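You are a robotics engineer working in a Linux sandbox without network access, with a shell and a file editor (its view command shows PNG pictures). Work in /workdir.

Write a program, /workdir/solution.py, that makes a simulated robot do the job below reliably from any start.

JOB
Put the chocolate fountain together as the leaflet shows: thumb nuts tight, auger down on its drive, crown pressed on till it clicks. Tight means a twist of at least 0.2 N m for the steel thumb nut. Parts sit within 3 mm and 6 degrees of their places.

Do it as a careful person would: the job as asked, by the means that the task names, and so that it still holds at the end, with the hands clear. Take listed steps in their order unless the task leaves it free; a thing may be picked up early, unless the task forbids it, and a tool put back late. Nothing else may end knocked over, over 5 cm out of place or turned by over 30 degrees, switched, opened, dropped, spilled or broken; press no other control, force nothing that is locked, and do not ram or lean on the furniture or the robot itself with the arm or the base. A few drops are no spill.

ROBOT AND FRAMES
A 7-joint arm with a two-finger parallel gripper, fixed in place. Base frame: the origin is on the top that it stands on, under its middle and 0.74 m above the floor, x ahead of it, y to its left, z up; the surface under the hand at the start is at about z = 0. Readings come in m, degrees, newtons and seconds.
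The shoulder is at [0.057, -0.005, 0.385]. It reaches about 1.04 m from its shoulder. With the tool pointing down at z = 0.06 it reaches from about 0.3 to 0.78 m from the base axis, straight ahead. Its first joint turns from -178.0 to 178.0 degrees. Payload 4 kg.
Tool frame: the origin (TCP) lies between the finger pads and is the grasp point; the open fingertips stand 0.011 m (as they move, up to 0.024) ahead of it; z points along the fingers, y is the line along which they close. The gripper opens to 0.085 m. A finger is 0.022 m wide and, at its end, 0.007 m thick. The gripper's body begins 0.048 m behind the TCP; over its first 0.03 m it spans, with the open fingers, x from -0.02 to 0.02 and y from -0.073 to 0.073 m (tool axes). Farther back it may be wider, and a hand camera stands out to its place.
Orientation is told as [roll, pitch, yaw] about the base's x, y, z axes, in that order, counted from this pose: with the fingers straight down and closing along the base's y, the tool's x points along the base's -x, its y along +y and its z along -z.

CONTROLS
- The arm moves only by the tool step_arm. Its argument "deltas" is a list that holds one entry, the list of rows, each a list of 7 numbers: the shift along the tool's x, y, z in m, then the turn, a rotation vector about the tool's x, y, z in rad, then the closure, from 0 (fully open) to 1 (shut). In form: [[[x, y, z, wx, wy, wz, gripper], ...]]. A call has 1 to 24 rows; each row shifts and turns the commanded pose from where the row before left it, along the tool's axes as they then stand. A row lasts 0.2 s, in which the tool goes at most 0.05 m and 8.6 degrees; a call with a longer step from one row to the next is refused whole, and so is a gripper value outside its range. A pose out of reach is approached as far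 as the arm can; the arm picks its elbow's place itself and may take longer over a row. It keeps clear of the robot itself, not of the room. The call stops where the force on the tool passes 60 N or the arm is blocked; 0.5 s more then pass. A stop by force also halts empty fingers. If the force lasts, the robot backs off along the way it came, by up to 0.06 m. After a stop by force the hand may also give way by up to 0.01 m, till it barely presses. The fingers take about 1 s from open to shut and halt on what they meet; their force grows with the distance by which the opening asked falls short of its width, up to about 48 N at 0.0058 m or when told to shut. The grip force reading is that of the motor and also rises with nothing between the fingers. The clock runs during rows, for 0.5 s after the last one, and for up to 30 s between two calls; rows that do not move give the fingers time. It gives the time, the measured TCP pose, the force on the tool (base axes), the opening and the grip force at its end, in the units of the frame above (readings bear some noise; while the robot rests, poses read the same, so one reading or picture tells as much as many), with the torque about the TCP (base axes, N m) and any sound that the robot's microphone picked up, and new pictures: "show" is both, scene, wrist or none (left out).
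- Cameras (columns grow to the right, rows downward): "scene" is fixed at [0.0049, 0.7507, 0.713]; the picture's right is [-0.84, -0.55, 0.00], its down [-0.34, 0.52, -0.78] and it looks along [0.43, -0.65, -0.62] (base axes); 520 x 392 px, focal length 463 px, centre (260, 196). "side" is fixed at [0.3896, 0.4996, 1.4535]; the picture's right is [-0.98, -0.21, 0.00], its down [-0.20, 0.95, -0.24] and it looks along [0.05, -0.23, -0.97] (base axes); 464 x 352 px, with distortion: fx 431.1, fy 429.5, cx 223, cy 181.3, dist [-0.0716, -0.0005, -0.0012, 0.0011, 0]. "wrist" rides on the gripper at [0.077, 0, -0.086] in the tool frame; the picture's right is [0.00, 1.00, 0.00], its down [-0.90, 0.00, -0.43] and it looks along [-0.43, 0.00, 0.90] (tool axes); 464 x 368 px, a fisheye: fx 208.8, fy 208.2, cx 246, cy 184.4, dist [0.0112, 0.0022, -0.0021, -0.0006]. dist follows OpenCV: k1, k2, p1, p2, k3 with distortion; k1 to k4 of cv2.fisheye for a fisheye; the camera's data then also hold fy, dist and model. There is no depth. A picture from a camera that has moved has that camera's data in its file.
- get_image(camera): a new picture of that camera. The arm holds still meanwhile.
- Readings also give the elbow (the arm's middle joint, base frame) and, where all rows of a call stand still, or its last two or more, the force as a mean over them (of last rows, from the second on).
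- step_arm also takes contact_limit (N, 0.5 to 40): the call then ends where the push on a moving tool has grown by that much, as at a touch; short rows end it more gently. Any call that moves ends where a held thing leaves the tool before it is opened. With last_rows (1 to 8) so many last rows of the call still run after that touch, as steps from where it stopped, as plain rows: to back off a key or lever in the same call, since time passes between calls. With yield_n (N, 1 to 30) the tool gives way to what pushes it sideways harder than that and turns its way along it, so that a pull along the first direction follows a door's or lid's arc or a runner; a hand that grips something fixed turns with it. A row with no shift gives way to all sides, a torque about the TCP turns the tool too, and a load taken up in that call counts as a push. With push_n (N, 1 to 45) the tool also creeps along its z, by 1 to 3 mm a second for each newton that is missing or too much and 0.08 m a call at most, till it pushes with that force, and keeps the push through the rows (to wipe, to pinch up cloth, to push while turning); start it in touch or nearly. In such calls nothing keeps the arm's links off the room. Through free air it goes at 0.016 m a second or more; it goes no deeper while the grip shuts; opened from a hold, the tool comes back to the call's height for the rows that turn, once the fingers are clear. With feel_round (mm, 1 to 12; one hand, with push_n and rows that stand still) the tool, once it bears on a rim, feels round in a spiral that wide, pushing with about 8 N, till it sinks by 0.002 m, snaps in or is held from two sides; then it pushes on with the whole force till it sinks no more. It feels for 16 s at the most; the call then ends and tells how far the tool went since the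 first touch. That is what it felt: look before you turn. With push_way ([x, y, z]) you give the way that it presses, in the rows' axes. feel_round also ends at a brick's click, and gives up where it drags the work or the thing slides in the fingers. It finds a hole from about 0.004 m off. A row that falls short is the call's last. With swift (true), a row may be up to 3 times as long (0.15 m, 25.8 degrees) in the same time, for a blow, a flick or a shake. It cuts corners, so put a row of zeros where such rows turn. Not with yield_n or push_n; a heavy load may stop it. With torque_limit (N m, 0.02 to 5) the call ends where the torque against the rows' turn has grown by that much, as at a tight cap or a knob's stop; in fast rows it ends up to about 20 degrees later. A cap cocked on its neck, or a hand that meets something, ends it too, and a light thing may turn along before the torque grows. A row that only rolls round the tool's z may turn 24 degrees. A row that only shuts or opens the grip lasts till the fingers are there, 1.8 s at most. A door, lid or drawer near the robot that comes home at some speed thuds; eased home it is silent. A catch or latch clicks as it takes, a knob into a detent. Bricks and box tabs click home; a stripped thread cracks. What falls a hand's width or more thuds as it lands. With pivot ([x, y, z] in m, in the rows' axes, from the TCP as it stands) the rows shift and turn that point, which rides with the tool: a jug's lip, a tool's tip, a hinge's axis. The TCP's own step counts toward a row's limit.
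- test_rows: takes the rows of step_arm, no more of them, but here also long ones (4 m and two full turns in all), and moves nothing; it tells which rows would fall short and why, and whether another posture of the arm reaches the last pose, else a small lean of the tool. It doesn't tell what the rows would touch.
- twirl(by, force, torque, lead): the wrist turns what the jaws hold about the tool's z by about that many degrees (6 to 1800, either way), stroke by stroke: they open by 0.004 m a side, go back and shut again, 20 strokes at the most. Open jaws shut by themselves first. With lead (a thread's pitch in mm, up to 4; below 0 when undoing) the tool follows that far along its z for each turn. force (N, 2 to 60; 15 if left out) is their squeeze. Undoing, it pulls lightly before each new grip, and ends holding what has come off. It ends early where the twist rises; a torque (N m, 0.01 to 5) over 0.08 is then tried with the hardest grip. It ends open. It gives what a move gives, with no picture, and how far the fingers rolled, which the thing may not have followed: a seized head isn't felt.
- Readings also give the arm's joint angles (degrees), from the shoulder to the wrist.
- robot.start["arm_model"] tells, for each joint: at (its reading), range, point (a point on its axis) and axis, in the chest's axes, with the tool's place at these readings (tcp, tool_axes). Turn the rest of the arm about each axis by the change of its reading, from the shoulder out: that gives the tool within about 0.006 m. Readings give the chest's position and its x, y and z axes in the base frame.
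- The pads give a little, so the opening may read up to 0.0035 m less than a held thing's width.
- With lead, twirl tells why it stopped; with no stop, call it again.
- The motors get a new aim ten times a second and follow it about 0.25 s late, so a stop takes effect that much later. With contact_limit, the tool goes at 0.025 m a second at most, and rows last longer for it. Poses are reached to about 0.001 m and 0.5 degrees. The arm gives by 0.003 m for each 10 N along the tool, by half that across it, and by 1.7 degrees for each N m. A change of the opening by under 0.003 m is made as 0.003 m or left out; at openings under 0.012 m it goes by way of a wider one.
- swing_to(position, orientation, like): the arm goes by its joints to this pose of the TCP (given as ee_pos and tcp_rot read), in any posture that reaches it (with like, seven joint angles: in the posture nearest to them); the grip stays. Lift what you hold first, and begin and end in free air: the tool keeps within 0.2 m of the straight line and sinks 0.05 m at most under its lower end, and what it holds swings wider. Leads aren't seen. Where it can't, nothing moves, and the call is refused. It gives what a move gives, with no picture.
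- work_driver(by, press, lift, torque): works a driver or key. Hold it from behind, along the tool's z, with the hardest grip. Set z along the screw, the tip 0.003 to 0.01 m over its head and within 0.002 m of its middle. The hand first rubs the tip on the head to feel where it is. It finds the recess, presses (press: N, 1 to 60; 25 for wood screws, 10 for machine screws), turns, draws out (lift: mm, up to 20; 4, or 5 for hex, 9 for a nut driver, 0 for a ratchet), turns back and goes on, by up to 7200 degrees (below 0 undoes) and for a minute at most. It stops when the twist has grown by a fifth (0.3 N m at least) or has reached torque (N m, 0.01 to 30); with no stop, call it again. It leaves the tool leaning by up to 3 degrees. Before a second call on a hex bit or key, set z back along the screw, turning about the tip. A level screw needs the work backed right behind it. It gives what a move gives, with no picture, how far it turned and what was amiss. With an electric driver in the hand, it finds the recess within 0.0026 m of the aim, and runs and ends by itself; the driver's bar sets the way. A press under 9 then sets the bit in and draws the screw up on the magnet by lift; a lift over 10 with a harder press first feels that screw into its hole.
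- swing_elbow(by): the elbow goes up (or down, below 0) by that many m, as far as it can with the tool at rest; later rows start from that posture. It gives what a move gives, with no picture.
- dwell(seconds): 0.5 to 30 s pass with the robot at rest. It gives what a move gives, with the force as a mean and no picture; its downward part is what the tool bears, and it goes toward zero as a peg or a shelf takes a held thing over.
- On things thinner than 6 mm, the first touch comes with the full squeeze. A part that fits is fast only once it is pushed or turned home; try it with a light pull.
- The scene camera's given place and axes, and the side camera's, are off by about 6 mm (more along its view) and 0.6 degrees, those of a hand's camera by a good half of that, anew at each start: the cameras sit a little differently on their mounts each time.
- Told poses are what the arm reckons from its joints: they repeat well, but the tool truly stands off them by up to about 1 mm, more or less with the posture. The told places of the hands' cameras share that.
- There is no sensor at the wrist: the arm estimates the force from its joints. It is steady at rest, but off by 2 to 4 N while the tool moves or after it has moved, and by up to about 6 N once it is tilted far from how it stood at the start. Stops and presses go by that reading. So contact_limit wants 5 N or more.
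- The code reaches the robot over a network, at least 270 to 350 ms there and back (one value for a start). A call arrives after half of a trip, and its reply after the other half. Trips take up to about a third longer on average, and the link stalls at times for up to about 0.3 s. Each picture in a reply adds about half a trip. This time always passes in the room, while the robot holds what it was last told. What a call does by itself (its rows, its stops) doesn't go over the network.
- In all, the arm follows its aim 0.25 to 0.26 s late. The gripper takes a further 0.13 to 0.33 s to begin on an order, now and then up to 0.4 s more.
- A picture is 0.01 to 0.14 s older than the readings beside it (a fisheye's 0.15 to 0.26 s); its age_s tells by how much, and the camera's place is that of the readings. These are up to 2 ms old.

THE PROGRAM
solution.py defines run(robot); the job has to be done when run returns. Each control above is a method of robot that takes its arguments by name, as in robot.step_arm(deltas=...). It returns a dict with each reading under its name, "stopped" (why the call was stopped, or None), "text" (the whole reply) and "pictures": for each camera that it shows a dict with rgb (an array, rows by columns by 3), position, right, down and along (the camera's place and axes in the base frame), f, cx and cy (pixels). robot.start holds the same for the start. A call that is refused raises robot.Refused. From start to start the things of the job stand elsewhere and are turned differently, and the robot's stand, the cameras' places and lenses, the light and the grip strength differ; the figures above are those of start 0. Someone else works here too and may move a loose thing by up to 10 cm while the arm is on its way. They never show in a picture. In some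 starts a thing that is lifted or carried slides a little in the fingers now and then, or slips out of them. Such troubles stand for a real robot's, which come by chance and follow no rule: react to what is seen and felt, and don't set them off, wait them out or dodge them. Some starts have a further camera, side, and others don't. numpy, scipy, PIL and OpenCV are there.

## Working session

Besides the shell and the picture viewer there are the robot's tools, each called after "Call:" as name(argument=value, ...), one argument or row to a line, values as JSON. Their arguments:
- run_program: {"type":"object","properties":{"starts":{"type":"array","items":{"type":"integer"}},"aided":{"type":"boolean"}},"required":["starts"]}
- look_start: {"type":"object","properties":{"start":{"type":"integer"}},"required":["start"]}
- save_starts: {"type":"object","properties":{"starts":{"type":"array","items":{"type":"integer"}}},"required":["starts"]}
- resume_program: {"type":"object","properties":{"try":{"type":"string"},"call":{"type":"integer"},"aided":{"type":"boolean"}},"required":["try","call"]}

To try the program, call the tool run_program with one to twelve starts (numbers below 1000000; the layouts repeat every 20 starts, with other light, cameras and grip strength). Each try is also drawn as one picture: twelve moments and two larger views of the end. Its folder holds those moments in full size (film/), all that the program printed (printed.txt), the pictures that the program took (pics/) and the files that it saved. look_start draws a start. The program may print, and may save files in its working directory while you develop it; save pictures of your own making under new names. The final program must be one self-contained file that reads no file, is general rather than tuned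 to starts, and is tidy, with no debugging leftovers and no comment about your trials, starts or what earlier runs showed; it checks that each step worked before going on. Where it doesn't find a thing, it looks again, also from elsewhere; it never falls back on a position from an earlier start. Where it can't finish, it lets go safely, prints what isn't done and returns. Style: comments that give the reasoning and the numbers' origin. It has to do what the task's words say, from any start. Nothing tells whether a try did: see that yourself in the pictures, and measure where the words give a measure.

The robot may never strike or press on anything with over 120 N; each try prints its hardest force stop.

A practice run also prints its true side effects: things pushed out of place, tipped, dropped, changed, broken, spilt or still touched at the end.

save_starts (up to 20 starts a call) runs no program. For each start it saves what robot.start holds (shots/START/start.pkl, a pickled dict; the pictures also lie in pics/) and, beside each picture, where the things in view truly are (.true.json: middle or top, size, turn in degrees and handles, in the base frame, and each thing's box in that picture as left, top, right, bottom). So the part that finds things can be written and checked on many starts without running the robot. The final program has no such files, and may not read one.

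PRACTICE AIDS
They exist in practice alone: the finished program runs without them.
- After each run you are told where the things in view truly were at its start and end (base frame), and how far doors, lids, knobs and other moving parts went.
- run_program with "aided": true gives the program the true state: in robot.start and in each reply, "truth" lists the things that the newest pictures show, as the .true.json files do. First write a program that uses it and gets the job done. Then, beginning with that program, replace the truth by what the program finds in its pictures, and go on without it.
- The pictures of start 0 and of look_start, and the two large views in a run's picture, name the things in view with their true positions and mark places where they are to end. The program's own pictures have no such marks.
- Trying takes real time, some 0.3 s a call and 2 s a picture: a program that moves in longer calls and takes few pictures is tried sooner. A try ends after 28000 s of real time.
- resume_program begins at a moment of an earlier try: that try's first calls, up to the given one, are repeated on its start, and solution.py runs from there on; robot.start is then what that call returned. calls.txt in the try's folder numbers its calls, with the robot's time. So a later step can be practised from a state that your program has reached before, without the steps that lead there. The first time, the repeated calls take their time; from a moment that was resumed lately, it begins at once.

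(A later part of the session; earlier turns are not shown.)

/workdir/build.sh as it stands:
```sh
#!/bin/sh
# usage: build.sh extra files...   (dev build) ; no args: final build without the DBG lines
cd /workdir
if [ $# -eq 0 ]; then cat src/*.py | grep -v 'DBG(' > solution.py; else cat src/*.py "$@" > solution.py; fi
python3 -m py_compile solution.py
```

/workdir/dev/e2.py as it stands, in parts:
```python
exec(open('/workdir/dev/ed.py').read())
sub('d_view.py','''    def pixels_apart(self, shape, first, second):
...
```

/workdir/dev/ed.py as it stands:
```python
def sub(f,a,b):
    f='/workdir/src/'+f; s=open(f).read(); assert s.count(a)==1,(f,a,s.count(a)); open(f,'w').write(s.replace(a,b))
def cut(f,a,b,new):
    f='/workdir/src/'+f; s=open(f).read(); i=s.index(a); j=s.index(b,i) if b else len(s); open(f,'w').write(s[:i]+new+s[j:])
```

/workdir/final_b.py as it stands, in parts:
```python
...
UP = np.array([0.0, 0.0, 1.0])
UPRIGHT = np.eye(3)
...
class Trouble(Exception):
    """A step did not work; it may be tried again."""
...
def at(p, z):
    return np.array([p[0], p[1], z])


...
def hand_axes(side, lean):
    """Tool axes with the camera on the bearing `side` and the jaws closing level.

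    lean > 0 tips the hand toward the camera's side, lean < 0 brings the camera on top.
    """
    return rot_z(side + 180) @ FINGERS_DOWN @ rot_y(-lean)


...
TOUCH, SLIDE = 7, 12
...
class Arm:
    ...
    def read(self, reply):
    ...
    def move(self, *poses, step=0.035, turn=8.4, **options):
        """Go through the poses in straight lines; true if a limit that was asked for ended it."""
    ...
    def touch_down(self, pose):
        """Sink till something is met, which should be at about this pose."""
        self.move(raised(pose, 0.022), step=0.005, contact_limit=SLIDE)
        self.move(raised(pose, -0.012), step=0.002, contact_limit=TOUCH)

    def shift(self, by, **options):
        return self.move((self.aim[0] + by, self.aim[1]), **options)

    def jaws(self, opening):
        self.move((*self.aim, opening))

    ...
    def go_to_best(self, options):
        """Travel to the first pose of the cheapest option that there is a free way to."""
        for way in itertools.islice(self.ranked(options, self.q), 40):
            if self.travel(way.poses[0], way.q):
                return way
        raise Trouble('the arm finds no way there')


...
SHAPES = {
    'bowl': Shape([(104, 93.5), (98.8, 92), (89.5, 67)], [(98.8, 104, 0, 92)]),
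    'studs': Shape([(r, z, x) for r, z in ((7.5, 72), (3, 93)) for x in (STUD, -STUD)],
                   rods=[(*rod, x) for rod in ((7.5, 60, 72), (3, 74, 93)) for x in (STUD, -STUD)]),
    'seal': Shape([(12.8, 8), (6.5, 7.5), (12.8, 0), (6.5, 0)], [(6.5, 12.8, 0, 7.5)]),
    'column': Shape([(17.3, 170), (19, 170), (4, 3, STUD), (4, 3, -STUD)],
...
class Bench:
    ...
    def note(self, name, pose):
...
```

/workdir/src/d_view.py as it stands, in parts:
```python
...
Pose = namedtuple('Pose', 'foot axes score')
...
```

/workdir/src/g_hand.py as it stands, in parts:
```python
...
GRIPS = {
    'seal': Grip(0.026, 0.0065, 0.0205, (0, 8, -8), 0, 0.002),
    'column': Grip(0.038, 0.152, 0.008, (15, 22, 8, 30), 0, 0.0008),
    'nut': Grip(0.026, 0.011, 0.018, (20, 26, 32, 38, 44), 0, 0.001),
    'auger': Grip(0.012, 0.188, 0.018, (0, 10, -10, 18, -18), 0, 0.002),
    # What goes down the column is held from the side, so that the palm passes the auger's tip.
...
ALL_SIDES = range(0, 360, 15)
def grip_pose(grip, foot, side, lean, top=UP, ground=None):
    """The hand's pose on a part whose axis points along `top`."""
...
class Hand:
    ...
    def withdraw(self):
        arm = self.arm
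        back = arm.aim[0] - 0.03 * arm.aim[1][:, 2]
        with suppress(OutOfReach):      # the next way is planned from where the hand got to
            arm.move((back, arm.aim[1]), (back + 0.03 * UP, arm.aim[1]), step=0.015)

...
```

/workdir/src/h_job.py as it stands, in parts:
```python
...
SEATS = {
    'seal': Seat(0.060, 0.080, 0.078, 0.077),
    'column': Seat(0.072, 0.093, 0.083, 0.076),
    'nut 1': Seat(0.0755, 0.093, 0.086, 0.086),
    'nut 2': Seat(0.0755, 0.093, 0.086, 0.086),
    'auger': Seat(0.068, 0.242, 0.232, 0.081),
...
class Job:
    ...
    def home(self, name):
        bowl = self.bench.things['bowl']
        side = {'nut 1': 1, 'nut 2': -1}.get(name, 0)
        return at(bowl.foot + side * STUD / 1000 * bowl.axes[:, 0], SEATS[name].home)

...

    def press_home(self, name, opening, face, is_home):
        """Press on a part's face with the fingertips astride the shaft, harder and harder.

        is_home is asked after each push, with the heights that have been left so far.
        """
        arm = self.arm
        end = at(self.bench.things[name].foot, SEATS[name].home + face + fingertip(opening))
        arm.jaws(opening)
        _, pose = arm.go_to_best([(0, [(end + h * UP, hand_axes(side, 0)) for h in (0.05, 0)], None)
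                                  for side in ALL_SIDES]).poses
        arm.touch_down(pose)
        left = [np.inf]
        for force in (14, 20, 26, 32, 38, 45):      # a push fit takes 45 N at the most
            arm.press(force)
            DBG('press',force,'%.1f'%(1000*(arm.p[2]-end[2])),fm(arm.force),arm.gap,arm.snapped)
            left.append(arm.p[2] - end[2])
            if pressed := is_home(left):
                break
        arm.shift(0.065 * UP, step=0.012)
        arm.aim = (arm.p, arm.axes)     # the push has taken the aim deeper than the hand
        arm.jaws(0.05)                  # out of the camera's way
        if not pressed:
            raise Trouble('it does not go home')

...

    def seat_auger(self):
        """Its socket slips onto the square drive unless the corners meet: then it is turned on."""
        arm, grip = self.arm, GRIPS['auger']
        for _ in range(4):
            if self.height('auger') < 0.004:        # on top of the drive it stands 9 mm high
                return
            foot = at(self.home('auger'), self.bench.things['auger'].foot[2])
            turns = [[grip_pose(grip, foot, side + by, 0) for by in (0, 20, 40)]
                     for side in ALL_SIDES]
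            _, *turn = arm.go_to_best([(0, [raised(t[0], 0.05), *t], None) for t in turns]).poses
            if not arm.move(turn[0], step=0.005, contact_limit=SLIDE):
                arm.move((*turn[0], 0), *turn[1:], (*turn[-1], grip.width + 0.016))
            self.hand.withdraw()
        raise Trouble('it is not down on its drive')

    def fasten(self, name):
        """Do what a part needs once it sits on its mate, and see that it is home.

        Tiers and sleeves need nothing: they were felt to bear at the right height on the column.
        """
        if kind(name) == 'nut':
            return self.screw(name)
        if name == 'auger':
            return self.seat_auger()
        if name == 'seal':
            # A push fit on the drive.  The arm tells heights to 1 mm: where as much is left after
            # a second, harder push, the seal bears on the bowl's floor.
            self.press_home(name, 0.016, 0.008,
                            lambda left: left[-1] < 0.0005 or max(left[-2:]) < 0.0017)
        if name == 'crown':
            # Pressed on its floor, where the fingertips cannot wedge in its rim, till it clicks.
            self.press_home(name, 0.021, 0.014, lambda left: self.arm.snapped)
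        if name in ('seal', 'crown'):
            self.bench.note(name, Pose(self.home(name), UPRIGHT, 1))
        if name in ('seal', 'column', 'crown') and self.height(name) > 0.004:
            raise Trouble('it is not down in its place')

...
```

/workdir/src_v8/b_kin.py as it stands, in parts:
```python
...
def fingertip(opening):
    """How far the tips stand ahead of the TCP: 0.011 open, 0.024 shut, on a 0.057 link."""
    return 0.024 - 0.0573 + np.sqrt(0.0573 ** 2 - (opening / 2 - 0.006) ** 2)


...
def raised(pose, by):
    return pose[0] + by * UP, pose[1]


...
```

Call:
resume_program(
  try="039_start176",
  call=389,
  aided=true,
)

```text
start 176: the program ran to its end; ended at 1045 s after 37 calls; force stops 0; side effects: none; picture: runs/040_start176/film.png
truly, at the start (base frame, m): chocolate fountain base middle [0.51, 0.12, 0.047], turned -143.0 degrees; shaft seal middle [0.387, 0.259, 0.024], turned 124.0 degrees; fountain column middle [0.199, 0.188, 0.105], turned 124.0 degrees; fountain auger middle [0.13, 0.293, 0.104], turned 124.0 degrees; large fountain tier middle [0.722, -0.237, 0.025], turned 134.0 degrees; spacer sleeve middle [0.311, 0.211, 0.032], turned 124.0 degrees; middle fountain tier middle [0.713, -0.081, 0.025], turned 134.0 degrees; spacer sleeve middle [0.262, 0.284, 0.032], turned 124.0 degrees; small fountain tier middle [0.844, -0.138, 0.025], turned 134.0 degrees; fountain crown middle [0.213, 0.357, 0.034], turned 124.0 degrees; steel thumb nut middle [0.343, 0.325, 0.028], turned 124.0 degrees; steel thumb nut middle [0.298, 0.392, 0.028], turned 124.0 degrees; fountain tray middle [0.734, -0.153, 0.006], turned 134.0 degrees; fountain leaflet middle [0.353, -0.293, 0.133], turned 125.0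 degrees
truly, at the end (base frame, m): chocolate fountain base middle [0.51, 0.12, 0.047], turned -143.0 degrees; shaft seal middle [0.51, 0.121, 0.064], turned 94.0 degrees; fountain column middle [0.509, 0.12, 0.157], turned 38.0 degrees; fountain auger middle [0.509, 0.12, 0.168], turned 44.0 degrees; large fountain tier middle [0.722, -0.237, 0.025], turned 134.0 degrees; spacer sleeve middle [0.311, 0.211, 0.032], turned 124.0 degrees; middle fountain tier middle [0.713, -0.081, 0.025], turned 134.0 degrees; spacer sleeve middle [0.262, 0.284, 0.032], turned 124.0 degrees; small fountain tier middle [0.844, -0.138, 0.025], turned 134.0 degrees; fountain crown middle [0.213, 0.357, 0.034], turned 124.0 degrees; steel thumb nut middle [0.468, 0.089, 0.083], turned 149.0 degrees; steel thumb nut middle [0.551, 0.152, 0.083], turned 127.0 degrees; fountain parts board middle [0.254, 0.278, 0.01], turned 124.0 degrees
start gap 28.4 side 120 z 329.0 M [-0.02  0.18 -0.01] F [ 0.4  0.2 -1. ] {'centre': [0.509, 0.12, 0.168], 'yaw': 33.0, 'foot_top_z': [0.068, 0.268]} None
{'name': 'fountain auger', 'centre': [0.509, 0.12, 0.168], 'size': [0.029, 0.029, 0.2], 'yaw': 33.0, 'tilt': 0, 'foot_top_z': [0.068, 0.268]}
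shut gap 11.9 side 120 z 280.5 M [0.08 0.29 0.02] F [ 1.7 -0.9 -1.1] {'centre': [0.51, 0.12, 0.168], 'yaw': 33.0, 'foot_top_z': [0.068, 0.268]} None
turned gap 11.9 side 160 z 280.5 M [-0.19  0.37 -0.17] F [2.5 0.4 0.6] {'centre': [0.51, 0.12, 0.168], 'yaw': 45.0, 'foot_top_z': [0.068, 0.268]} None
open gap 28.4 side 160 z 280.4 M [-0.18  0.39  0.  ] F [2.4 0.5 0.2] {'centre': [0.509, 0.12, 0.168], 'yaw': 45.0, 'foot_top_z': [0.068, 0.268]} None
shut gap 11.5 side 120 z 280.1 M [ 0.03  0.41 -0.07] F [ 2.1 -0.1 -0.3] {'centre': [0.51, 0.12, 0.168], 'yaw': 45.0, 'foot_top_z': [0.068, 0.268]} None
turned gap 11.5 side 160 z 280.2 M [ 0.03  0.01 -0.3 ] F [-0.1 -0.2 -2.6] {'centre': [0.51, 0.12, 0.168], 'yaw': 49.0, 'foot_top_z': [0.068, 0.268]} None
open gap 28.1 side 160 z 280.1 M [-0.06  0.04 -0.01] F [ 0.2  0.  -2.7] {'centre': [0.509, 0.12, 0.168], 'yaw': 44.0, 'foot_top_z': [0.068, 0.268]} None
shut gap 11.5 side 120 z 280.2 M [-0.16  0.41  0.02] F [ 2.1  0.9 -1.1] {'centre': [0.51, 0.12, 0.168], 'yaw': 44.0, 'foot_top_z': [0.068, 0.268]} None
turned gap 11.5 side 160 z 280.2 M [-0.13  0.38 -0.38] F [ 1.5 -0.3 -1. ] {'centre': [0.51, 0.12, 0.168], 'yaw': 50.0, 'foot_top_z': [0.068, 0.268]} None
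open gap 28.1 side 160 z 280.1 M [-0.07  0.34 -0.13] F [ 1.5 -0.5 -1.4] {'centre': [0.509, 0.12, 0.168], 'yaw': 45.0, 'foot_top_z': [0.068, 0.268]} None
shut gap 11.5 side 120 z 280.1 M [-0.07  0.14  0.08] F [ 1.4  0.6 -0.3] {'centre': [0.51, 0.12, 0.168], 'yaw': 45.0, 'foot_top_z': [0.068, 0.268]} None
turned gap 11.5 side 160 z 280.1 M [-0.1   0.07 -0.4 ] F [ 0.   0.8 -0.7] {'centre': [0.51, 0.12, 0.168], 'yaw': 50.0, 'foot_top_z': [0.068, 0.268]} None
open gap 28.1 side 160 z 280.1 M [-0.12  0.09 -0.2 ] F [ 0.2  0.8 -1.1] {'centre': [0.509, 0.12, 0.168], 'yaw': 44.0, 'foot_top_z': [0.068, 0.268]} None
```

```bash
cd /workdir && cp -r src src_v9 && cat > dev/e3.py <<'E'
exec(open('/workdir/dev/ed.py').read())
sub('h_job.py','''    def press_home(self, name, opening, face, is_home):
        """Press on a part's face with the fingertips astride the shaft, harder and harder.

        is_home is asked after each push, with the heights that have been left so far.
        """
        arm = self.arm
        end = at(self.bench.things[name].foot, SEATS[name].home + face + fingertip(opening))
        arm.jaws(opening)
        _, pose = arm.go_to_best([(0, [(end + h * UP, hand_axes(side, 0)) for h in (0.05, 0)], None)
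                                  for side in ALL_SIDES]).poses
        arm.touch_down(pose)
        left = [np.inf]
''','''    def touch(self, name, opening, face):
        """Set the fingertips on a part's face; returns the TCP's height for when it is home."""
        arm = self.arm
        end = at(self.bench.things[name].foot, SEATS[name].home + face + fingertip(opening))
        arm.jaws(opening)
        _, pose = arm.go_to_best([(0, [(end + h * UP, hand_axes(side, 0)) for h in (0.05, 0)], None)
                                  for side in ALL_SIDES]).poses
        arm.touch_down(pose)
        return end[2]

    def press_home(self, name, opening, face, is_home):
        """Press on a part's face with the fingertips astride the shaft, harder and harder.

        is_home is asked after each push, with the heights that have been left so far.
        """
        arm, left = self.arm, [np.inf]
        end = self.touch(name, opening, face)
''')
sub('h_job.py','''%(1000*(arm.p[2]-end[2])),fm(arm.force),arm.gap,arm.snapped)
            left.append(arm.p[2] - end[2])
''','''%(1000*(arm.p[2]-end)),fm(arm.force),arm.gap,arm.snapped)
            left.append(arm.p[2] - end)
''')
cut('h_job.py','    def seat_auger(self):','    def fasten(self','''    def seat_auger(self):
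        """Its socket slips onto the square drive unless the corners meet: then it is turned on."""
        arm, grip = self.arm, GRIPS['auger']
        for _ in range(4):
            # Its height is felt, for pictures from above tell that of its thin tip poorly.
            end = self.touch('auger', 0, SHAPES['auger'].height)
            high = arm.p[2] - end
            DBG('felt auger %.1f'%(1000*high),fm(arm.force))
            arm.shift(0.04 * UP, step=0.012)
            arm.jaws(grip.width + 0.016)
            if high < -0.004:
                raise Trouble('it is not to be felt in its place')
            foot = self.home('auger') + high * UP
            self.bench.note('auger', Pose(foot, UPRIGHT, 1))
            if high < 0.004:        # on top of the drive it stands 9 mm high
                return
            turns = [[grip_pose(grip, foot, side + by, 0) for by in (0, 20, 40)]
                     for side in ALL_SIDES]
            _, *turn = arm.go_to_best([(0, [raised(t[0], 0.05), *t], None) for t in turns]).poses
            if not arm.move(turn[0], step=0.005, contact_limit=SLIDE):
                arm.move((*turn[0], 0), *turn[1:], (*turn[-1], grip.width + 0.016))
            self.hand.withdraw()
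        raise Trouble('it is not down on its drive')

''')
E
python3 dev/e3.py; grep -n "def fingertip" -A8 src/b_kin.py; grep -n "def hand_balls" -A28 src/b_kin.py; grep -n "down auger" runs/03[569]*/dbg.txt | cut -c1-80 | awk '$5>3'
```

```text
85:def fingertip(opening):
86-    """How far the tips stand ahead of the TCP: 0.011 open, 0.024 shut, on a 0.057 link."""
87-    return 0.024 - 0.0573 + np.sqrt(0.0573 ** 2 - (opening / 2 - 0.006) ** 2)
88-
89-
90-def beads(a, b, radius):
91-    """Balls (x, y, z, radius) that fill the rod from a to b."""
92-    count = int(np.linalg.norm(np.subtract(b, a)) / max(radius, 0.006)) + 2
93-    return np.c_[np.linspace(a, b, count), np.full(count, radius)]
97:def hand_balls(opening):
98-    """The gripper as balls in the tool frame, after its outline in the scene camera."""
99-    h, t = opening / 2, fingertip(opening)
100-    rods = []
101-    for sx, sy in itertools.product((-1, 1), repeat=2):
102-        for x, (y0, z0), (y1, z1), radius in (
103-                (0.008, (h + 0.003, t - 0.003), (h + 0.003, t - 0.035), 0.003),   # pad
104-                (0.004, (h + 0.008, t - 0.012), (h + 0.008, t - 0.040), 0.004),   # its back
105-                (0.008, (h + 0.007, t - 0.044), (h + 0.027, t - 0.050), 0.006),   # knuckle
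106-                (0.007, (h + 0.027, t - 0.050), (0.064, -0.080), 0.007),          # outer link
107-                (0.014, (h + 0.007, t - 0.050), (0.013, -0.080), 0.006),          # inner link
108-                (0.011, (0.0, -0.054), (0.015, -0.054), 0.006),                   # palm
109-                (0.011, (0.015, -0.054), (0.038, -0.088), 0.006)):
110-            rods.append(beads((sx * x, sy * y0, z0), (sx * x, sy * y1, z1), radius))
111-    for y in (-0.014, 0, 0.014):                                  # the box opposite the camera
112-        rods.append(beads((-0.054, y, -0.090), (-0.054, y, -0.122), 0.004))
113-        rods.append(beads((-0.054, y, -0.090), (-0.036, y, -0.090), 0.004))
114-    rods.append([[*(0.028 * heading(a) - 0.114 * UP), 0.01] for a in range(0, 360, 30)])
115-    rods.append(beads((0, 0, -0.135), (0, 0, -0.21), 0.040))      # body
116-    rods.append(beads((0, 0, -0.24), (0, 0, -0.31), 0.050))       # wrist
117-    rods.append(beads((0.04, 0, -0.128), (0.07, 0, -0.11), 0.008))
118-    rods.append([[0.084, 0, -0.103, 0.021]])                      # hand camera
119-    rods.append(beads((0.064, -0.03, -0.16), (0.064, 0.03, -0.16), 0.022))
120-    return np.vstack(rods)
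121-
122-
123-def placed(balls, p, axes):
124-    return np.c_[p + balls[:, :3] @ axes.T, balls[:, 3]]
125-
runs/035_start144/dbg.txt:94:329 down auger stop 7.7 [-0.9 0.3 0.4]
runs/035_start147/dbg.txt:92:349 down auger stop 8.1 [-2.6 1.7 1.8]
runs/035_start148/dbg.txt:107:403 down auger stop 4.4 [3.2 0.4 0.4]
runs/035_start150/dbg.txt:95:403 down auger stop 8.1 [-0.7 0.3 4.1]
runs/035_start151/dbg.txt:85:314 down auger stop 8.4 [2.1 0.7 -1.1]
runs/035_start153/dbg.txt:85:326 down auger stop 9.0 [-0.1 -0.7 -2.1]
runs/035_start155/dbg.txt:101:419 down auger stop 8.2 [-0.5 2.1 -1.3]
runs/035_start157/dbg.txt:84:322 down auger stop 9.3 [1.0 -0.9 1.7]
runs/035_start158/dbg.txt:80:303 down auger stop 7.9 [0.4 1.2 3.2]
runs/036_start145/dbg.txt:83:347 down auger stop 7.8 [2.0 0.9 1.6]
runs/036_start146/dbg.txt:67:293 down auger stop 7.0 [-0.8 0.0 0.5]
runs/036_start149/dbg.txt:67:299 down auger stop 9.0 [0.0 -0.3 1.4]
runs/036_start152/dbg.txt:79:323 down auger stop 8.4 [0.2 -1.3 0.8]
runs/036_start154/dbg.txt:66:299 down auger stop 10.8 [0.9 -0.1 0.2]
runs/036_start161/dbg.txt:88:377 down auger stop 9.2 [0.2 0.0 1.8]
runs/036_start181/dbg.txt:91:378 down auger stop 9.0 [0.8 -0.5 0.8]
runs/036_start241/dbg.txt:87:368 down auger stop 8.9 [0.9 -0.1 0.2]
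runs/036_start261/dbg.txt:98:421 down auger stop 8.6 [-1.5 -0.9 0.5]
runs/036_start281/dbg.txt:87:374 down auger stop 8.7 [0.0 0.0 -0.6]
runs/036_start301/dbg.txt:103:426 down auger stop 8.9 [0.1 0.9 3.4]
runs/039_start156/dbg.txt:73:308 down auger stop 8.6 [-0.6 0.1 0.6]
runs/039_start159/dbg.txt:66:296 down auger stop 8.5 [-1.0 -0.1 -0.6]
runs/039_start172/dbg.txt:83:346 down auger stop 8.2 [0.9 -0.7 0.4]
runs/039_start173/dbg.txt:70:313 down auger stop 8.2 [1.8 -1.3 1.4]
runs/039_start175/dbg.txt:71:355 down auger stop 12.5 [-1.0 -0.9 -0.6]
runs/039_start176/dbg.txt:95:383 down auger stop 8.4 [-0.2 -0.2 0.6]
runs/039_start177/dbg.txt:74:333 down auger stop 9.0 [-1.3 -0.3 3.8]
runs/039_start178/dbg.txt:80:331 down auger stop 7.5 [-3.0 0.0 -0.3]
runs/039_start179/dbg.txt:68:306 down auger stop 8.8 [2.8 -4.1 1.2]
runs/039_start183/dbg.txt:70:304 down auger stop 10.9 [1.2 1.1 0.8]
```

```bash
cd /workdir && ./build.sh && awk 'length>100' solution.py; python3 dev/unused.py; cp solution.py final_c.py; grep -n "'tip'\|'auger'" src/h_job.py | cut -c1-140; ./build.sh dev/hook.py dev/r.py
```

```text
undefined set()
13:    'auger': Seat(0.068, 0.242, 0.232, 0.081),
61:        lift = (AUGER_TOP if 'auger' in self.done else seat.rim) + 0.03 - seat.home
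70:        mates = {'auger': ['column'], 'crown': ['column', 'auger']}.get(name, [])
97:        if not in_bowl and name != 'auger':
105:        shape, bowl = SHAPES['tip' if name == 'auger' else kind(name)], self.bench.things['bowl']
239:        arm, grip = self.arm, GRIPS['auger']
242:            end = self.touch('auger', 0, SHAPES['auger'].height)
249:            foot = self.home('auger') + high * UP
250:            self.bench.note('auger', Pose(foot, UPRIGHT, 1))
268:        if name == 'auger':
309:            target = home + SHAPES[kind(name)].height * UP * (name == 'auger')
327:                if not isinstance(trouble, Lost) and (trouble or name == 'auger'):
```

Call:
run_program(
  starts=[182,184,185,186,187,188,189,190,191,192,193,194],
)

```text
start 182: the program ran to its end; ended at 1236 s after 517 calls; force stops 0; side effects: none; picture: runs/041_start182/film.png
truly, at the start (base frame, m): chocolate fountain base middle [0.379, 0.115, 0.047], turned 46.0 degrees; shaft seal middle [0.289, 0.346, 0.024], turned 131.0 degrees; fountain column middle [0.112, 0.253, 0.105], turned 131.0 degrees; fountain auger middle [0.03, 0.348, 0.104], turned 131.0 degrees; large fountain tier middle [0.658, -0.189, 0.025], turned 142.0 degrees; spacer sleeve middle [0.22, 0.289, 0.032], turned 131.0 degrees; middle fountain tier middle [0.628, -0.036, 0.025], turned 142.0 degrees; spacer sleeve middle [0.162, 0.356, 0.032], turned 131.0 degrees; small fountain tier middle [0.766, -0.074, 0.025], turned 142.0 degrees; fountain crown middle [0.105, 0.423, 0.034], turned 131.0 degrees; steel thumb nut middle [0.237, 0.407, 0.028], turned 131.0 degrees; steel thumb nut middle [0.185, 0.468, 0.028], turned 131.0 degrees; fountain parts board middle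 [0.155, 0.349, 0.01], turned 131.0 degrees
truly, at the end (base frame, m): chocolate fountain base middle [0.379, 0.114, 0.047], turned 46.0 degrees; shaft seal middle [0.38, 0.115, 0.064], turned 85.0 degrees; fountain column middle [0.379, 0.115, 0.157], turned 45.0 degrees; fountain auger middle [0.379, 0.114, 0.168], turned 51.0 degrees; large fountain tier middle [0.38, 0.115, 0.121], turned 142.0 degrees; spacer sleeve middle [0.38, 0.115, 0.154], turned 85.0 degrees; middle fountain tier middle [0.379, 0.115, 0.164], turned 157.0 degrees; spacer sleeve middle [0.379, 0.115, 0.197], turned 85.0 degrees; small fountain tier middle [0.379, 0.115, 0.207], turned -143.0 degrees; fountain crown middle [0.379, 0.115, 0.246], turned 41.0 degrees; steel thumb nut middle [0.415, 0.152, 0.083], turned 156.0 degrees; steel thumb nut middle [0.343, 0.077, 0.083], turned 22.0 degrees
The fountain is put together.

start 184: the program ran to its end; ended at 1198 s after 478 calls; force stops 0; side effects: none; picture: runs/041_start184/film.png
truly, at the start (base frame, m): chocolate fountain base middle [0.544, 0.123, 0.047], turned 99.0 degrees; shaft seal middle [0.377, 0.353, 0.024], turned 146.0 degrees; fountain column middle [0.231, 0.216, 0.105], turned 146.0 degrees; fountain auger middle [0.127, 0.285, 0.104], turned 146.0 degrees; large fountain tier middle [0.745, -0.219, 0.025], turned 131.0 degrees; spacer sleeve middle [0.325, 0.279, 0.032], turned 146.0 degrees; middle fountain tier middle [0.743, -0.063, 0.025], turned 131.0 degrees; spacer sleeve middle [0.252, 0.328, 0.032], turned 146.0 degrees; small fountain tier middle [0.872, -0.125, 0.025], turned 131.0 degrees; fountain crown middle [0.179, 0.377, 0.034], turned 146.0 degrees; steel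 thumb nut middle [0.31, 0.397, 0.028], turned 146.0 degrees; steel thumb nut middle [0.244, 0.442, 0.028], turned 146.0 degrees; fountain leaflet middle [0.399, -0.215, 0.133], turned 123.0 degrees; fountain tray middle [0.761, -0.135, 0.006], turned 131.0 degrees
truly, at the end (base frame, m): chocolate fountain base middle [0.544, 0.123, 0.047], turned 100.0 degrees; shaft seal middle [0.544, 0.124, 0.064], turned 117.0 degrees; fountain column middle [0.544, 0.123, 0.157], turned 100.0 degrees; fountain auger middle [0.544, 0.124, 0.168], turned 99.0 degrees; large fountain tier middle [0.544, 0.123, 0.121], turned 146.0 degrees; spacer sleeve middle [0.543, 0.123, 0.154], turned 127.0 degrees; middle fountain tier middle [0.544, 0.123, 0.164], turned 131.0 degrees; spacer sleeve middle [0.543, 0.123, 0.197], turned 86.0 degrees; small fountain tier middle [0.543, 0.123, 0.207], turned 117.0 degrees; fountain crown middle [0.544, 0.123, 0.246], turned 56.0 degrees; steel thumb nut middle [0.552, 0.072, 0.083], turned 153.0 degrees; steel thumb nut middle [0.535, 0.175, 0.083], turned -87.0 degrees
nut 1: not as it was, looking again
The fountain is put together.

start 185: the program ran to its end; ended at 1067 s after 448 calls; force stops 0; side effects: none; picture: runs/041_start185/film.png
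truly, at the start (base frame, m): chocolate fountain base middle [0.471, 0.09, 0.047], turned -121.0 degrees; shaft seal middle [0.393, 0.286, 0.024], turned 128.0 degrees; fountain column middle [0.212, 0.2, 0.105], turned 128.0 degrees; fountain auger middle [0.135, 0.298, 0.104], turned 128.0 degrees; large fountain tier middle [0.724, -0.191, 0.025], turned 130.0 degrees; spacer sleeve middle [0.321, 0.231, 0.032], turned 128.0 degrees; middle fountain tier middle [0.728, -0.035, 0.025], turned 130.0 degrees; spacer sleeve middle [0.267, 0.3, 0.032], turned 128.0 degrees; small fountain tier middle [0.854, -0.102, 0.025], turned 130.0 degrees; fountain crown middle [0.212, 0.369, 0.034], turned 128.0 degrees; steel thumb nut middle [0.344, 0.348, 0.028], turned 128.0 degrees; steel thumb nut middle [0.294, 0.411, 0.028], turned 128.0 degrees; fountain tray middle [0.743, -0.108, 0.006], turned 130.0 degrees
truly, at the end (base frame, m): chocolate fountain base middle [0.471, 0.09, 0.047], turned -121.0 degrees; shaft seal middle [0.472, 0.09, 0.064], turned 84.0 degrees; fountain column middle [0.471, 0.089, 0.157], turned 58.0 degrees; fountain auger middle [0.471, 0.09, 0.168], turned 62.0 degrees; large fountain tier middle [0.471, 0.089, 0.121], turned 129.0 degrees; spacer sleeve middle [0.47, 0.089, 0.153], turned 113.0 degrees; middle fountain tier middle [0.47, 0.089, 0.164], turned 112.0 degrees; spacer sleeve middle [0.471, 0.089, 0.196], turned 111.0 degrees; small fountain tier middle [0.471, 0.089, 0.207], turned 103.0 degrees; fountain crown middle [0.471, 0.089, 0.246], turned -139.0 degrees; steel thumb nut middle [0.444, 0.045, 0.083], turned -23.0 degrees; steel thumb nut middle [0.498, 0.134, 0.083], turned 150.0 degrees
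The fountain is put together.

start 186: the program ran to its end; ended at 1123 s after 493 calls; force stops 0; side effects: none; picture: runs/041_start186/film.png
truly, at the start (base frame, m): chocolate fountain base middle [0.458, 0.157, 0.047], turned 33.0 degrees; shaft seal middle [0.343, 0.316, 0.024], turned 131.0 degrees; fountain column middle [0.165, 0.224, 0.105], turned 131.0 degrees; fountain auger middle [0.084, 0.319, 0.104], turned 131.0 degrees; large fountain tier middle [0.685, -0.141, 0.025], turned 139.0 degrees; spacer sleeve middle [0.273, 0.259, 0.032], turned 131.0 degrees; middle fountain tier middle [0.663, 0.014, 0.025], turned 139.0 degrees; spacer sleeve middle [0.216, 0.326, 0.032], turned 131.0 degrees; small fountain tier middle [0.799, -0.032, 0.025], turned 139.0 degrees; fountain crown middle [0.158, 0.393, 0.034], turned 131.0 degrees; steel thumb nut middle [0.291, 0.377, 0.028], turned 131.0 degrees; steel thumb nut middle [0.239, 0.438, 0.028], turned 131.0 degrees; fountain parts board middle [0.208, 0.32, 0.01], turned 131.0 degrees
truly, at the end (base frame, m): chocolate fountain base middle [0.458, 0.157, 0.047], turned 32.0 degrees; shaft seal middle [0.459, 0.157, 0.064], turned 100.0 degrees; fountain column middle [0.458, 0.157, 0.157], turned 32.0 degrees; fountain auger middle [0.458, 0.157, 0.168], turned 36.0 degrees; large fountain tier middle [0.459, 0.156, 0.121], turned 153.0 degrees; spacer sleeve middle [0.459, 0.157, 0.154], turned 130.0 degrees; middle fountain tier middle [0.459, 0.157, 0.164], turned 154.0 degrees; spacer sleeve middle [0.459, 0.157, 0.197], turned 126.0 degrees; small fountain tier middle [0.458, 0.156, 0.207], turned 124.0 degrees; fountain crown middle [0.458, 0.157, 0.246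], turned -140.0 degrees; steel thumb nut middle [0.502, 0.185, 0.083], turned 143.0 degrees; steel thumb nut middle [0.414, 0.13, 0.083], turned -9.0 degrees; fountain tray middle [0.69, -0.056, 0.006], turned 139.0 degrees
The fountain is put together.

start 187: the program ran to its end; ended at 1212 s after 504 calls; force stops 0; side effects: none; picture: runs/041_start187/film.png
truly, at the start (base frame, m): chocolate fountain base middle [0.572, 0.135, 0.047], turned -39.0 degrees; shaft seal middle [0.42, 0.313, 0.024], turned 135.0 degrees; fountain column middle [0.249, 0.208, 0.105], turned 135.0 degrees; fountain auger middle [0.162, 0.297, 0.104], turned 135.0 degrees; large fountain tier middle [0.689, -0.205, 0.025], turned 134.0 degrees; spacer sleeve middle [0.354, 0.251, 0.032], turned 135.0 degrees; middle fountain tier middle [0.679, -0.049, 0.025], turned 134.0 degrees; spacer sleeve middle [0.293, 0.314, 0.032], turned 135.0 degrees; small fountain tier middle [0.811, -0.105, 0.025], turned 134.0 degrees; fountain crown middle [0.231, 0.377, 0.034], turned 135.0 degrees; steel thumb nut middle [0.364, 0.37, 0.028], turned 135.0 degrees; steel thumb nut middle [0.308, 0.427, 0.028], turned 135.0 degrees; fountain leaflet middle [0.372, -0.271, 0.133], turned 143.0 degrees; fountain tray middle [0.7, -0.121, 0.006], turned 134.0 degrees
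truly, at the end (base frame, m): chocolate fountain base middle [0.572, 0.135, 0.047], turned -39.0 degrees; shaft seal middle [0.572, 0.135, 0.064], turned 119.0 degrees; fountain column middle [0.572, 0.135, 0.157], turned 140.0 degrees; fountain auger middle [0.572, 0.135, 0.168], turned 47.0 degrees; large fountain tier middle [0.572, 0.135, 0.121], turned 165.0 degrees; spacer sleeve middle [0.572, 0.135, 0.154], turned 134.0 degrees; middle fountain tier middle [0.573, 0.135, 0.164], turned 164.0 degrees; spacer sleeve middle [0.572, 0.135, 0.197], turned 75.0 degrees; small fountain tier middle [0.572, 0.135, 0.207], turned 178.0 degrees; fountain crown middle [0.572, 0.135, 0.246], turned 89.0 degrees; steel thumb nut middle [0.612, 0.102, 0.083], turned 9.0 degrees; steel thumb nut middle [0.531, 0.168, 0.083], turned -84.0 degrees
small: it does not come to rest at the right height
The fountain is put together.

start 188: the program ran to its end; ended at 1106 s after 473 calls; force stops 0; side effects: none; picture: runs/041_start188/film.png
truly, at the start (base frame, m): chocolate fountain base middle [0.462, 0.135, 0.047], turned 113.0 degrees; shaft seal middle [0.342, 0.325, 0.024], turned 127.0 degrees; fountain column middle [0.158, 0.244, 0.105], turned 127.0 degrees; fountain auger middle [0.084, 0.344, 0.104], turned 127.0 degrees; large fountain tier middle [0.642, -0.215, 0.025], turned 128.0 degrees; spacer sleeve middle [0.268, 0.273, 0.032], turned 127.0 degrees; middle fountain tier middle [0.649, -0.059, 0.025], turned 128.0 degrees; spacer sleeve middle [0.216, 0.343, 0.032], turned 127.0 degrees; small fountain tier middle [0.774, -0.129, 0.025], turned 128.0 degrees; fountain crown middle [0.163, 0.414, 0.034], turned 127.0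 degrees; steel thumb nut middle [0.294, 0.389, 0.028], turned 127.0 degrees; steel thumb nut middle [0.246, 0.453, 0.028], turned 127.0 degrees; fountain leaflet middle [0.351, -0.299, 0.133], turned 153.0 degrees; fountain tray middle [0.663, -0.133, 0.006], turned 128.0 degrees
truly, at the end (base frame, m): chocolate fountain base middle [0.462, 0.135, 0.047], turned 112.0 degrees; shaft seal middle [0.462, 0.135, 0.064], turned 96.0 degrees; fountain column middle [0.462, 0.135, 0.157], turned 113.0 degrees; fountain auger middle [0.462, 0.134, 0.168], turned 21.0 degrees; large fountain tier middle [0.462, 0.135, 0.121], turned 144.0 degrees; spacer sleeve middle [0.462, 0.136, 0.154], turned 112.0 degrees; middle fountain tier middle [0.463, 0.135, 0.164], turned 144.0 degrees; spacer sleeve middle [0.462, 0.136, 0.197], turned 107.0 degrees; small fountain tier middle [0.462, 0.136, 0.207], turned 129.0 degrees; fountain crown middle [0.462, 0.135, 0.246], turned -156.0 degrees; steel thumb nut middle [0.442, 0.183, 0.083], turned -73.0 degrees; steel thumb nut middle [0.482, 0.087, 0.083], turned -30.0 degrees
The fountain is put together.

start 189: the program ran to its end; ended at 1089 s after 460 calls; force stops 0; side effects: none; picture: runs/041_start189/film.png
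truly, at the start (base frame, m): chocolate fountain base middle [0.444, -0.143, 0.047], turned -114.0 degrees; shaft seal middle [0.432, 0.097, 0.024], turned 96.0 degrees; fountain column middle [0.233, 0.12, 0.105], turned 96.0 degrees; fountain auger middle [0.22, 0.245, 0.104], turned 96.0 degrees; large fountain tier middle [0.387, -0.544, 0.025], turned 96.0 degrees; spacer sleeve middle [0.342, 0.089, 0.032], turned 96.0 degrees; middle fountain tier middle [0.477, -0.417, 0.025], turned 96.0 degrees; spacer sleeve middle [0.333, 0.177, 0.032], turned 96.0 degrees; small fountain tier middle [0.545, -0.543, 0.025], turned 96.0 degrees; fountain crown middle [0.323, 0.264, 0.034], turned 96.0 degrees; steel thumb nut middle [0.423, 0.177, 0.028], turned 96.0 degrees; steel thumb nut middle [0.415, 0.256, 0.028], turned 96.0 degrees; fountain parts board middle [0.323, 0.176, 0.01], turned 96.0 degrees
truly, at the end (base frame, m): chocolate fountain base middle [0.444, -0.143, 0.047], turned -114.0 degrees; shaft seal middle [0.445, -0.143, 0.064], turned 52.0 degrees; fountain column middle [0.444, -0.144, 0.157], turned 66.0 degrees; fountain auger middle [0.444, -0.143, 0.168], turned 60.0 degrees; large fountain tier middle [0.444, -0.144, 0.121], turned 110.0 degrees; spacer sleeve middle [0.445, -0.144, 0.154], turned 81.0 degrees; middle fountain tier middle [0.444, -0.144, 0.164], turned 111.0 degrees; spacer sleeve middle [0.445, -0.143, 0.197], turned 81.0 degrees; small fountain tier middle [0.444, -0.144, 0.207], turned 96.0 degrees; fountain crown middle [0.444, -0.144, 0.246], turned 169.0 degrees; steel thumb nut middle [0.423, -0.19, 0.083], turned -65.0 degrees; steel thumb nut middle [0.465, -0.095, 0.083], turned 99.0 degrees
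The fountain is put together.

start 190: the program ran to its end; ended at 1273 s after 569 calls; force stops 0; side effects: none; picture: runs/041_start190/film.png
truly, at the start (base frame, m): chocolate fountain base middle [0.418, -0.123, 0.047], turned -3.0 degrees; shaft seal middle [0.423, 0.112, 0.024], turned 88.0 degrees; fountain column middle [0.229, 0.162, 0.105], turned 88.0 degrees; fountain auger middle [0.233, 0.287, 0.104], turned 88.0 degrees; large fountain tier middle [0.351, -0.449, 0.025], turned 92.0 degrees; spacer sleeve middle [0.333, 0.116, 0.032], turned 88.0 degrees; middle fountain tier middle [0.449, -0.327, 0.025], turned 92.0 degrees; spacer sleeve middle [0.336, 0.204, 0.032], turned 88.0 degrees; small fountain tier middle [0.508, -0.457, 0.025], turned 92.0 degrees; fountain crown middle [0.338, 0.292, 0.034], turned 88.0 degrees; steel thumb nut middle [0.425, 0.192, 0.028], turned 88.0 degrees; steel thumb nut middle [0.428, 0.272, 0.028], turned 88.0 degrees; fountain tray middle [0.416, -0.395, 0.006], turned 92.0 degrees
truly, at the end (base frame, m): chocolate fountain base middle [0.419, -0.123, 0.047], turned -3.0 degrees; shaft seal middle [0.419, -0.123, 0.064], turned 43.0 degrees; fountain column middle [0.419, -0.123, 0.157], turned -4.0 degrees; fountain auger middle [0.418, -0.123, 0.168], turned -5.0 degrees; large fountain tier middle [0.419, -0.124, 0.121], turned 92.0 degrees; spacer sleeve middle [0.419, -0.123, 0.154], turned 74.0 degrees; middle fountain tier middle [0.419, -0.123, 0.164], turned 138.0 degrees; spacer sleeve middle [0.419, -0.123, 0.197], turned 74.0 degrees; small fountain tier middle [0.419, -0.123, 0.207], turned 77.0 degrees; fountain crown middle [0.419, -0.123, 0.246], turned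 159.0 degrees; steel thumb nut middle [0.367, -0.12, 0.083], turned -53.0 degrees; steel thumb nut middle [0.471, -0.126, 0.083], turned 113.0 degrees; fountain tray middle [0.416, -0.395, 0.006], turned 92.0 degrees
small: not as it was, looking again
The fountain is put together.

start 191: the program ran to its end; ended at 1094 s after 459 calls; force stops 0; side effects: none; picture: runs/041_start191/film.png
truly, at the start (base frame, m): chocolate fountain base middle [0.43, 0.345, 0.047], turned 9.0 degrees; shaft seal middle [0.23, 0.434, 0.024], turned 177.0 degrees; fountain column middle [0.174, 0.241, 0.105], turned 177.0 degrees; fountain auger middle [0.049, 0.248, 0.104], turned 177.0 degrees; large fountain tier middle [0.784, 0.307, 0.025], turned -178.0 degrees; spacer sleeve middle [0.223, 0.344, 0.032], turned 177.0 degrees; middle fountain tier middle [0.662, 0.405, 0.025], turned -178.0 degrees; spacer sleeve middle [0.135, 0.349, 0.032], turned 177.0 degrees; small fountain tier middle [0.792, 0.464, 0.025], turned -178.0 degrees; fountain crown middle [0.047, 0.353, 0.034], turned 177.0 degrees; steel thumb nut middle [0.15, 0.438, 0.028], turned 177.0 degrees; steel thumb nut middle [0.07, 0.442, 0.028], turned 177.0 degrees; fountain parts board middle [0.134, 0.339, 0.01], turned 177.0 degrees
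truly, at the end (base frame, m): chocolate fountain base middle [0.429, 0.345, 0.047], turned 9.0 degrees; shaft seal middle [0.43, 0.345, 0.064], turned 140.0 degrees; fountain column middle [0.429, 0.345, 0.157], turned -171.0 degrees; fountain auger middle [0.429, 0.345, 0.168], turned 106.0 degrees; large fountain tier middle [0.43, 0.345, 0.121], turned 165.0 degrees; spacer sleeve middle [0.429, 0.345, 0.154], turned 177.0 degrees; middle fountain tier middle [0.429, 0.345, 0.164], turned 167.0 degrees; spacer sleeve middle [0.429, 0.345, 0.197], turned -123.0 degrees; small fountain tier middle [0.429, 0.345, 0.208], turned 152.0 degrees; fountain crown middle [0.429, 0.345, 0.246], turned 117.0 degrees; steel thumb nut middle [0.378, 0.337, 0.083], turned -93.0 degrees; steel thumb nut middle [0.481, 0.353, 0.083], turned 80.0 degrees; fountain parts board middle [0.134, 0.339, 0.01], turned 177.0 degrees
The fountain is put together.

start 192: the program ran to its end; ended at 1103 s after 452 calls; force stops 0; side effects: none; picture: runs/041_start192/film.png
truly, at the start (base frame, m): chocolate fountain base middle [0.425, 0.347, 0.047], turned 114.0 degrees; shaft seal middle [0.2, 0.471, 0.024], turned -179.0 degrees; fountain column middle [0.159, 0.275, 0.105], turned -179.0 degrees; fountain auger middle [0.034, 0.273, 0.104], turned -179.0 degrees; large fountain tier middle [0.78, 0.304, 0.025], turned 176.0 degrees; spacer sleeve middle [0.2, 0.381, 0.032], turned -179.0 degrees; middle fountain tier middle [0.67, 0.414, 0.025], turned 176.0 degrees; spacer sleeve middle [0.112, 0.379, 0.032], turned -179.0 degrees; small fountain tier middle [0.805, 0.459, 0.025], turned 176.0 degrees; fountain crown middle [0.024, 0.378, 0.034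], turned -179.0 degrees; steel thumb nut middle [0.12, 0.47, 0.028], turned -179.0 degrees; steel thumb nut middle [0.04, 0.468, 0.028], turned -179.0 degrees; fountain parts board middle [0.112, 0.369, 0.01], turned -179.0 degrees
truly, at the end (base frame, m): chocolate fountain base middle [0.425, 0.347, 0.047], turned 114.0 degrees; shaft seal middle [0.425, 0.348, 0.064], turned 135.0 degrees; fountain column middle [0.425, 0.347, 0.157], turned 113.0 degrees; fountain auger middle [0.425, 0.348, 0.168], turned 19.0 degrees; large fountain tier middle [0.425, 0.347, 0.121], turned -139.0 degrees; spacer sleeve middle [0.425, 0.347, 0.153], turned 137.0 degrees; middle fountain tier middle [0.425, 0.347, 0.164], turned -154.0 degrees; spacer sleeve middle [0.425, 0.347, 0.196], turned 123.0 degrees; small fountain tier middle [0.425, 0.347, 0.207], turned 145.0 degrees; fountain crown middle [0.425, 0.347, 0.246], turned 69.0 degrees; steel thumb nut middle [0.404, 0.395, 0.083], turned -66.0 degrees; steel thumb nut middle [0.446, 0.3, 0.083], turned 46.0 degrees; fountain parts board middle [0.112, 0.369, 0.01], turned -179.0 degrees
The fountain is put together.

start 193: the program ran to its end; ended at 1133 s after 514 calls; force stops 0; side effects: none; picture: runs/041_start193/film.png
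truly, at the start (base frame, m): chocolate fountain base middle [0.405, 0.106, 0.047], turned 143.0 degrees; shaft seal middle [0.301, 0.359, 0.024], turned 149.0 degrees; fountain column middle [0.163, 0.214, 0.105], turned 149.0 degrees; fountain auger middle [0.056, 0.277, 0.104], turned 149.0 degrees; large fountain tier middle [0.689, -0.223, 0.025], turned 140.0 degrees; spacer sleeve middle [0.254, 0.282, 0.032], turned 149.0 degrees; middle fountain tier middle [0.663, -0.069, 0.025], turned 140.0 degrees; spacer sleeve middle [0.178, 0.327, 0.032], turned 149.0 degrees; small fountain tier middle [0.8, -0.11, 0.025], turned 140.0 degrees; fountain crown middle [0.102, 0.372, 0.034], turned 149.0 degrees; steel thumb nut middle [0.232, 0.4, 0.028], turned 149.0 degrees; steel thumb nut middle [0.164, 0.44, 0.028], turned 149.0 degrees; fountain leaflet middle [0.388, -0.245, 0.133], turned 138.0 degrees; fountain tray middle [0.692, -0.138, 0.006], turned 140.0 degrees
truly, at the end (base frame, m): chocolate fountain base middle [0.404, 0.107, 0.047], turned 143.0 degrees; shaft seal middle [0.404, 0.107, 0.064], turned 105.0 degrees; fountain column middle [0.404, 0.107, 0.157], turned 143.0 degrees; fountain auger middle [0.403, 0.107, 0.168], turned -40.0 degrees; large fountain tier middle [0.404, 0.107, 0.121], turned 135.0 degrees; spacer sleeve middle [0.404, 0.108, 0.154], turned 115.0 degrees; middle fountain tier middle [0.404, 0.108, 0.164], turned 141.0 degrees; spacer sleeve middle [0.404, 0.108, 0.197], turned -165.0 degrees; small fountain tier middle [0.404, 0.108, 0.207], turned 126.0 degrees; fountain crown middle [0.404, 0.107, 0.246], turned -135.0 degrees; steel thumb nut middle [0.362, 0.138, 0.083], turned -70.0 degrees; steel thumb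 nut middle [0.445, 0.075, 0.083], turned 55.0 degrees; fountain leaflet middle [0.388, -0.245, 0.133], turned 138.0 degrees
The fountain is put together.

start 194: the program ran to its end; ended at 1245 s after 496 calls; force stops 0; side effects: none; picture: runs/041_start194/film.png
truly, at the start (base frame, m): chocolate fountain base middle [0.478, 0.073, 0.047], turned -34.0 degrees; shaft seal middle [0.388, 0.277, 0.024], turned 128.0 degrees; fountain column middle [0.207, 0.192, 0.105], turned 128.0 degrees; fountain auger middle [0.129, 0.29, 0.104], turned 128.0 degrees; large fountain tier middle [0.686, -0.195, 0.025], turned 132.0 degrees; spacer sleeve middle [0.316, 0.223, 0.032], turned 128.0 degrees; middle fountain tier middle [0.683, -0.039, 0.025], turned 132.0 degrees; spacer sleeve middle [0.261, 0.292, 0.032], turned 128.0 degrees; small fountain tier middle [0.812, -0.101, 0.025], turned 132.0 degrees; fountain crown middle [0.207, 0.361, 0.034], turned 128.0 degrees; steel thumb nut middle [0.338, 0.34, 0.028], turned 128.0 degrees; steel thumb nut middle [0.289, 0.403, 0.028], turned 128.0 degrees
truly, at the end (base frame, m): chocolate fountain base middle [0.478, 0.073, 0.047], turned -34.0 degrees; shaft seal middle [0.479, 0.073, 0.064], turned 69.0 degrees; fountain column middle [0.479, 0.073, 0.157], turned 147.0 degrees; fountain auger middle [0.478, 0.073, 0.168], turned 57.0 degrees; large fountain tier middle [0.479, 0.073, 0.121], turned 117.0 degrees; spacer sleeve middle [0.479, 0.073, 0.154], turned 113.0 degrees; middle fountain tier middle [0.479, 0.072, 0.164], turned 117.0 degrees; spacer sleeve middle [0.478, 0.073, 0.197], turned 113.0 degrees; small fountain tier middle [0.478, 0.073, 0.207], turned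 114.0 degrees; fountain crown middle [0.479, 0.073, 0.246], turned -142.0 degrees; steel thumb nut middle [0.435, 0.102, 0.083], turned 79.0 degrees; steel thumb nut middle [0.521, 0.044, 0.083], turned 17.0 degrees; fountain tray middle [0.701, -0.111, 0.006], turned 132.0 degrees; fountain leaflet middle [0.384, -0.277, 0.133], turned 117.0 degrees
seal: not as it was, looking again
nut 2: it has slid in the fingers
The fountain is put together.
```

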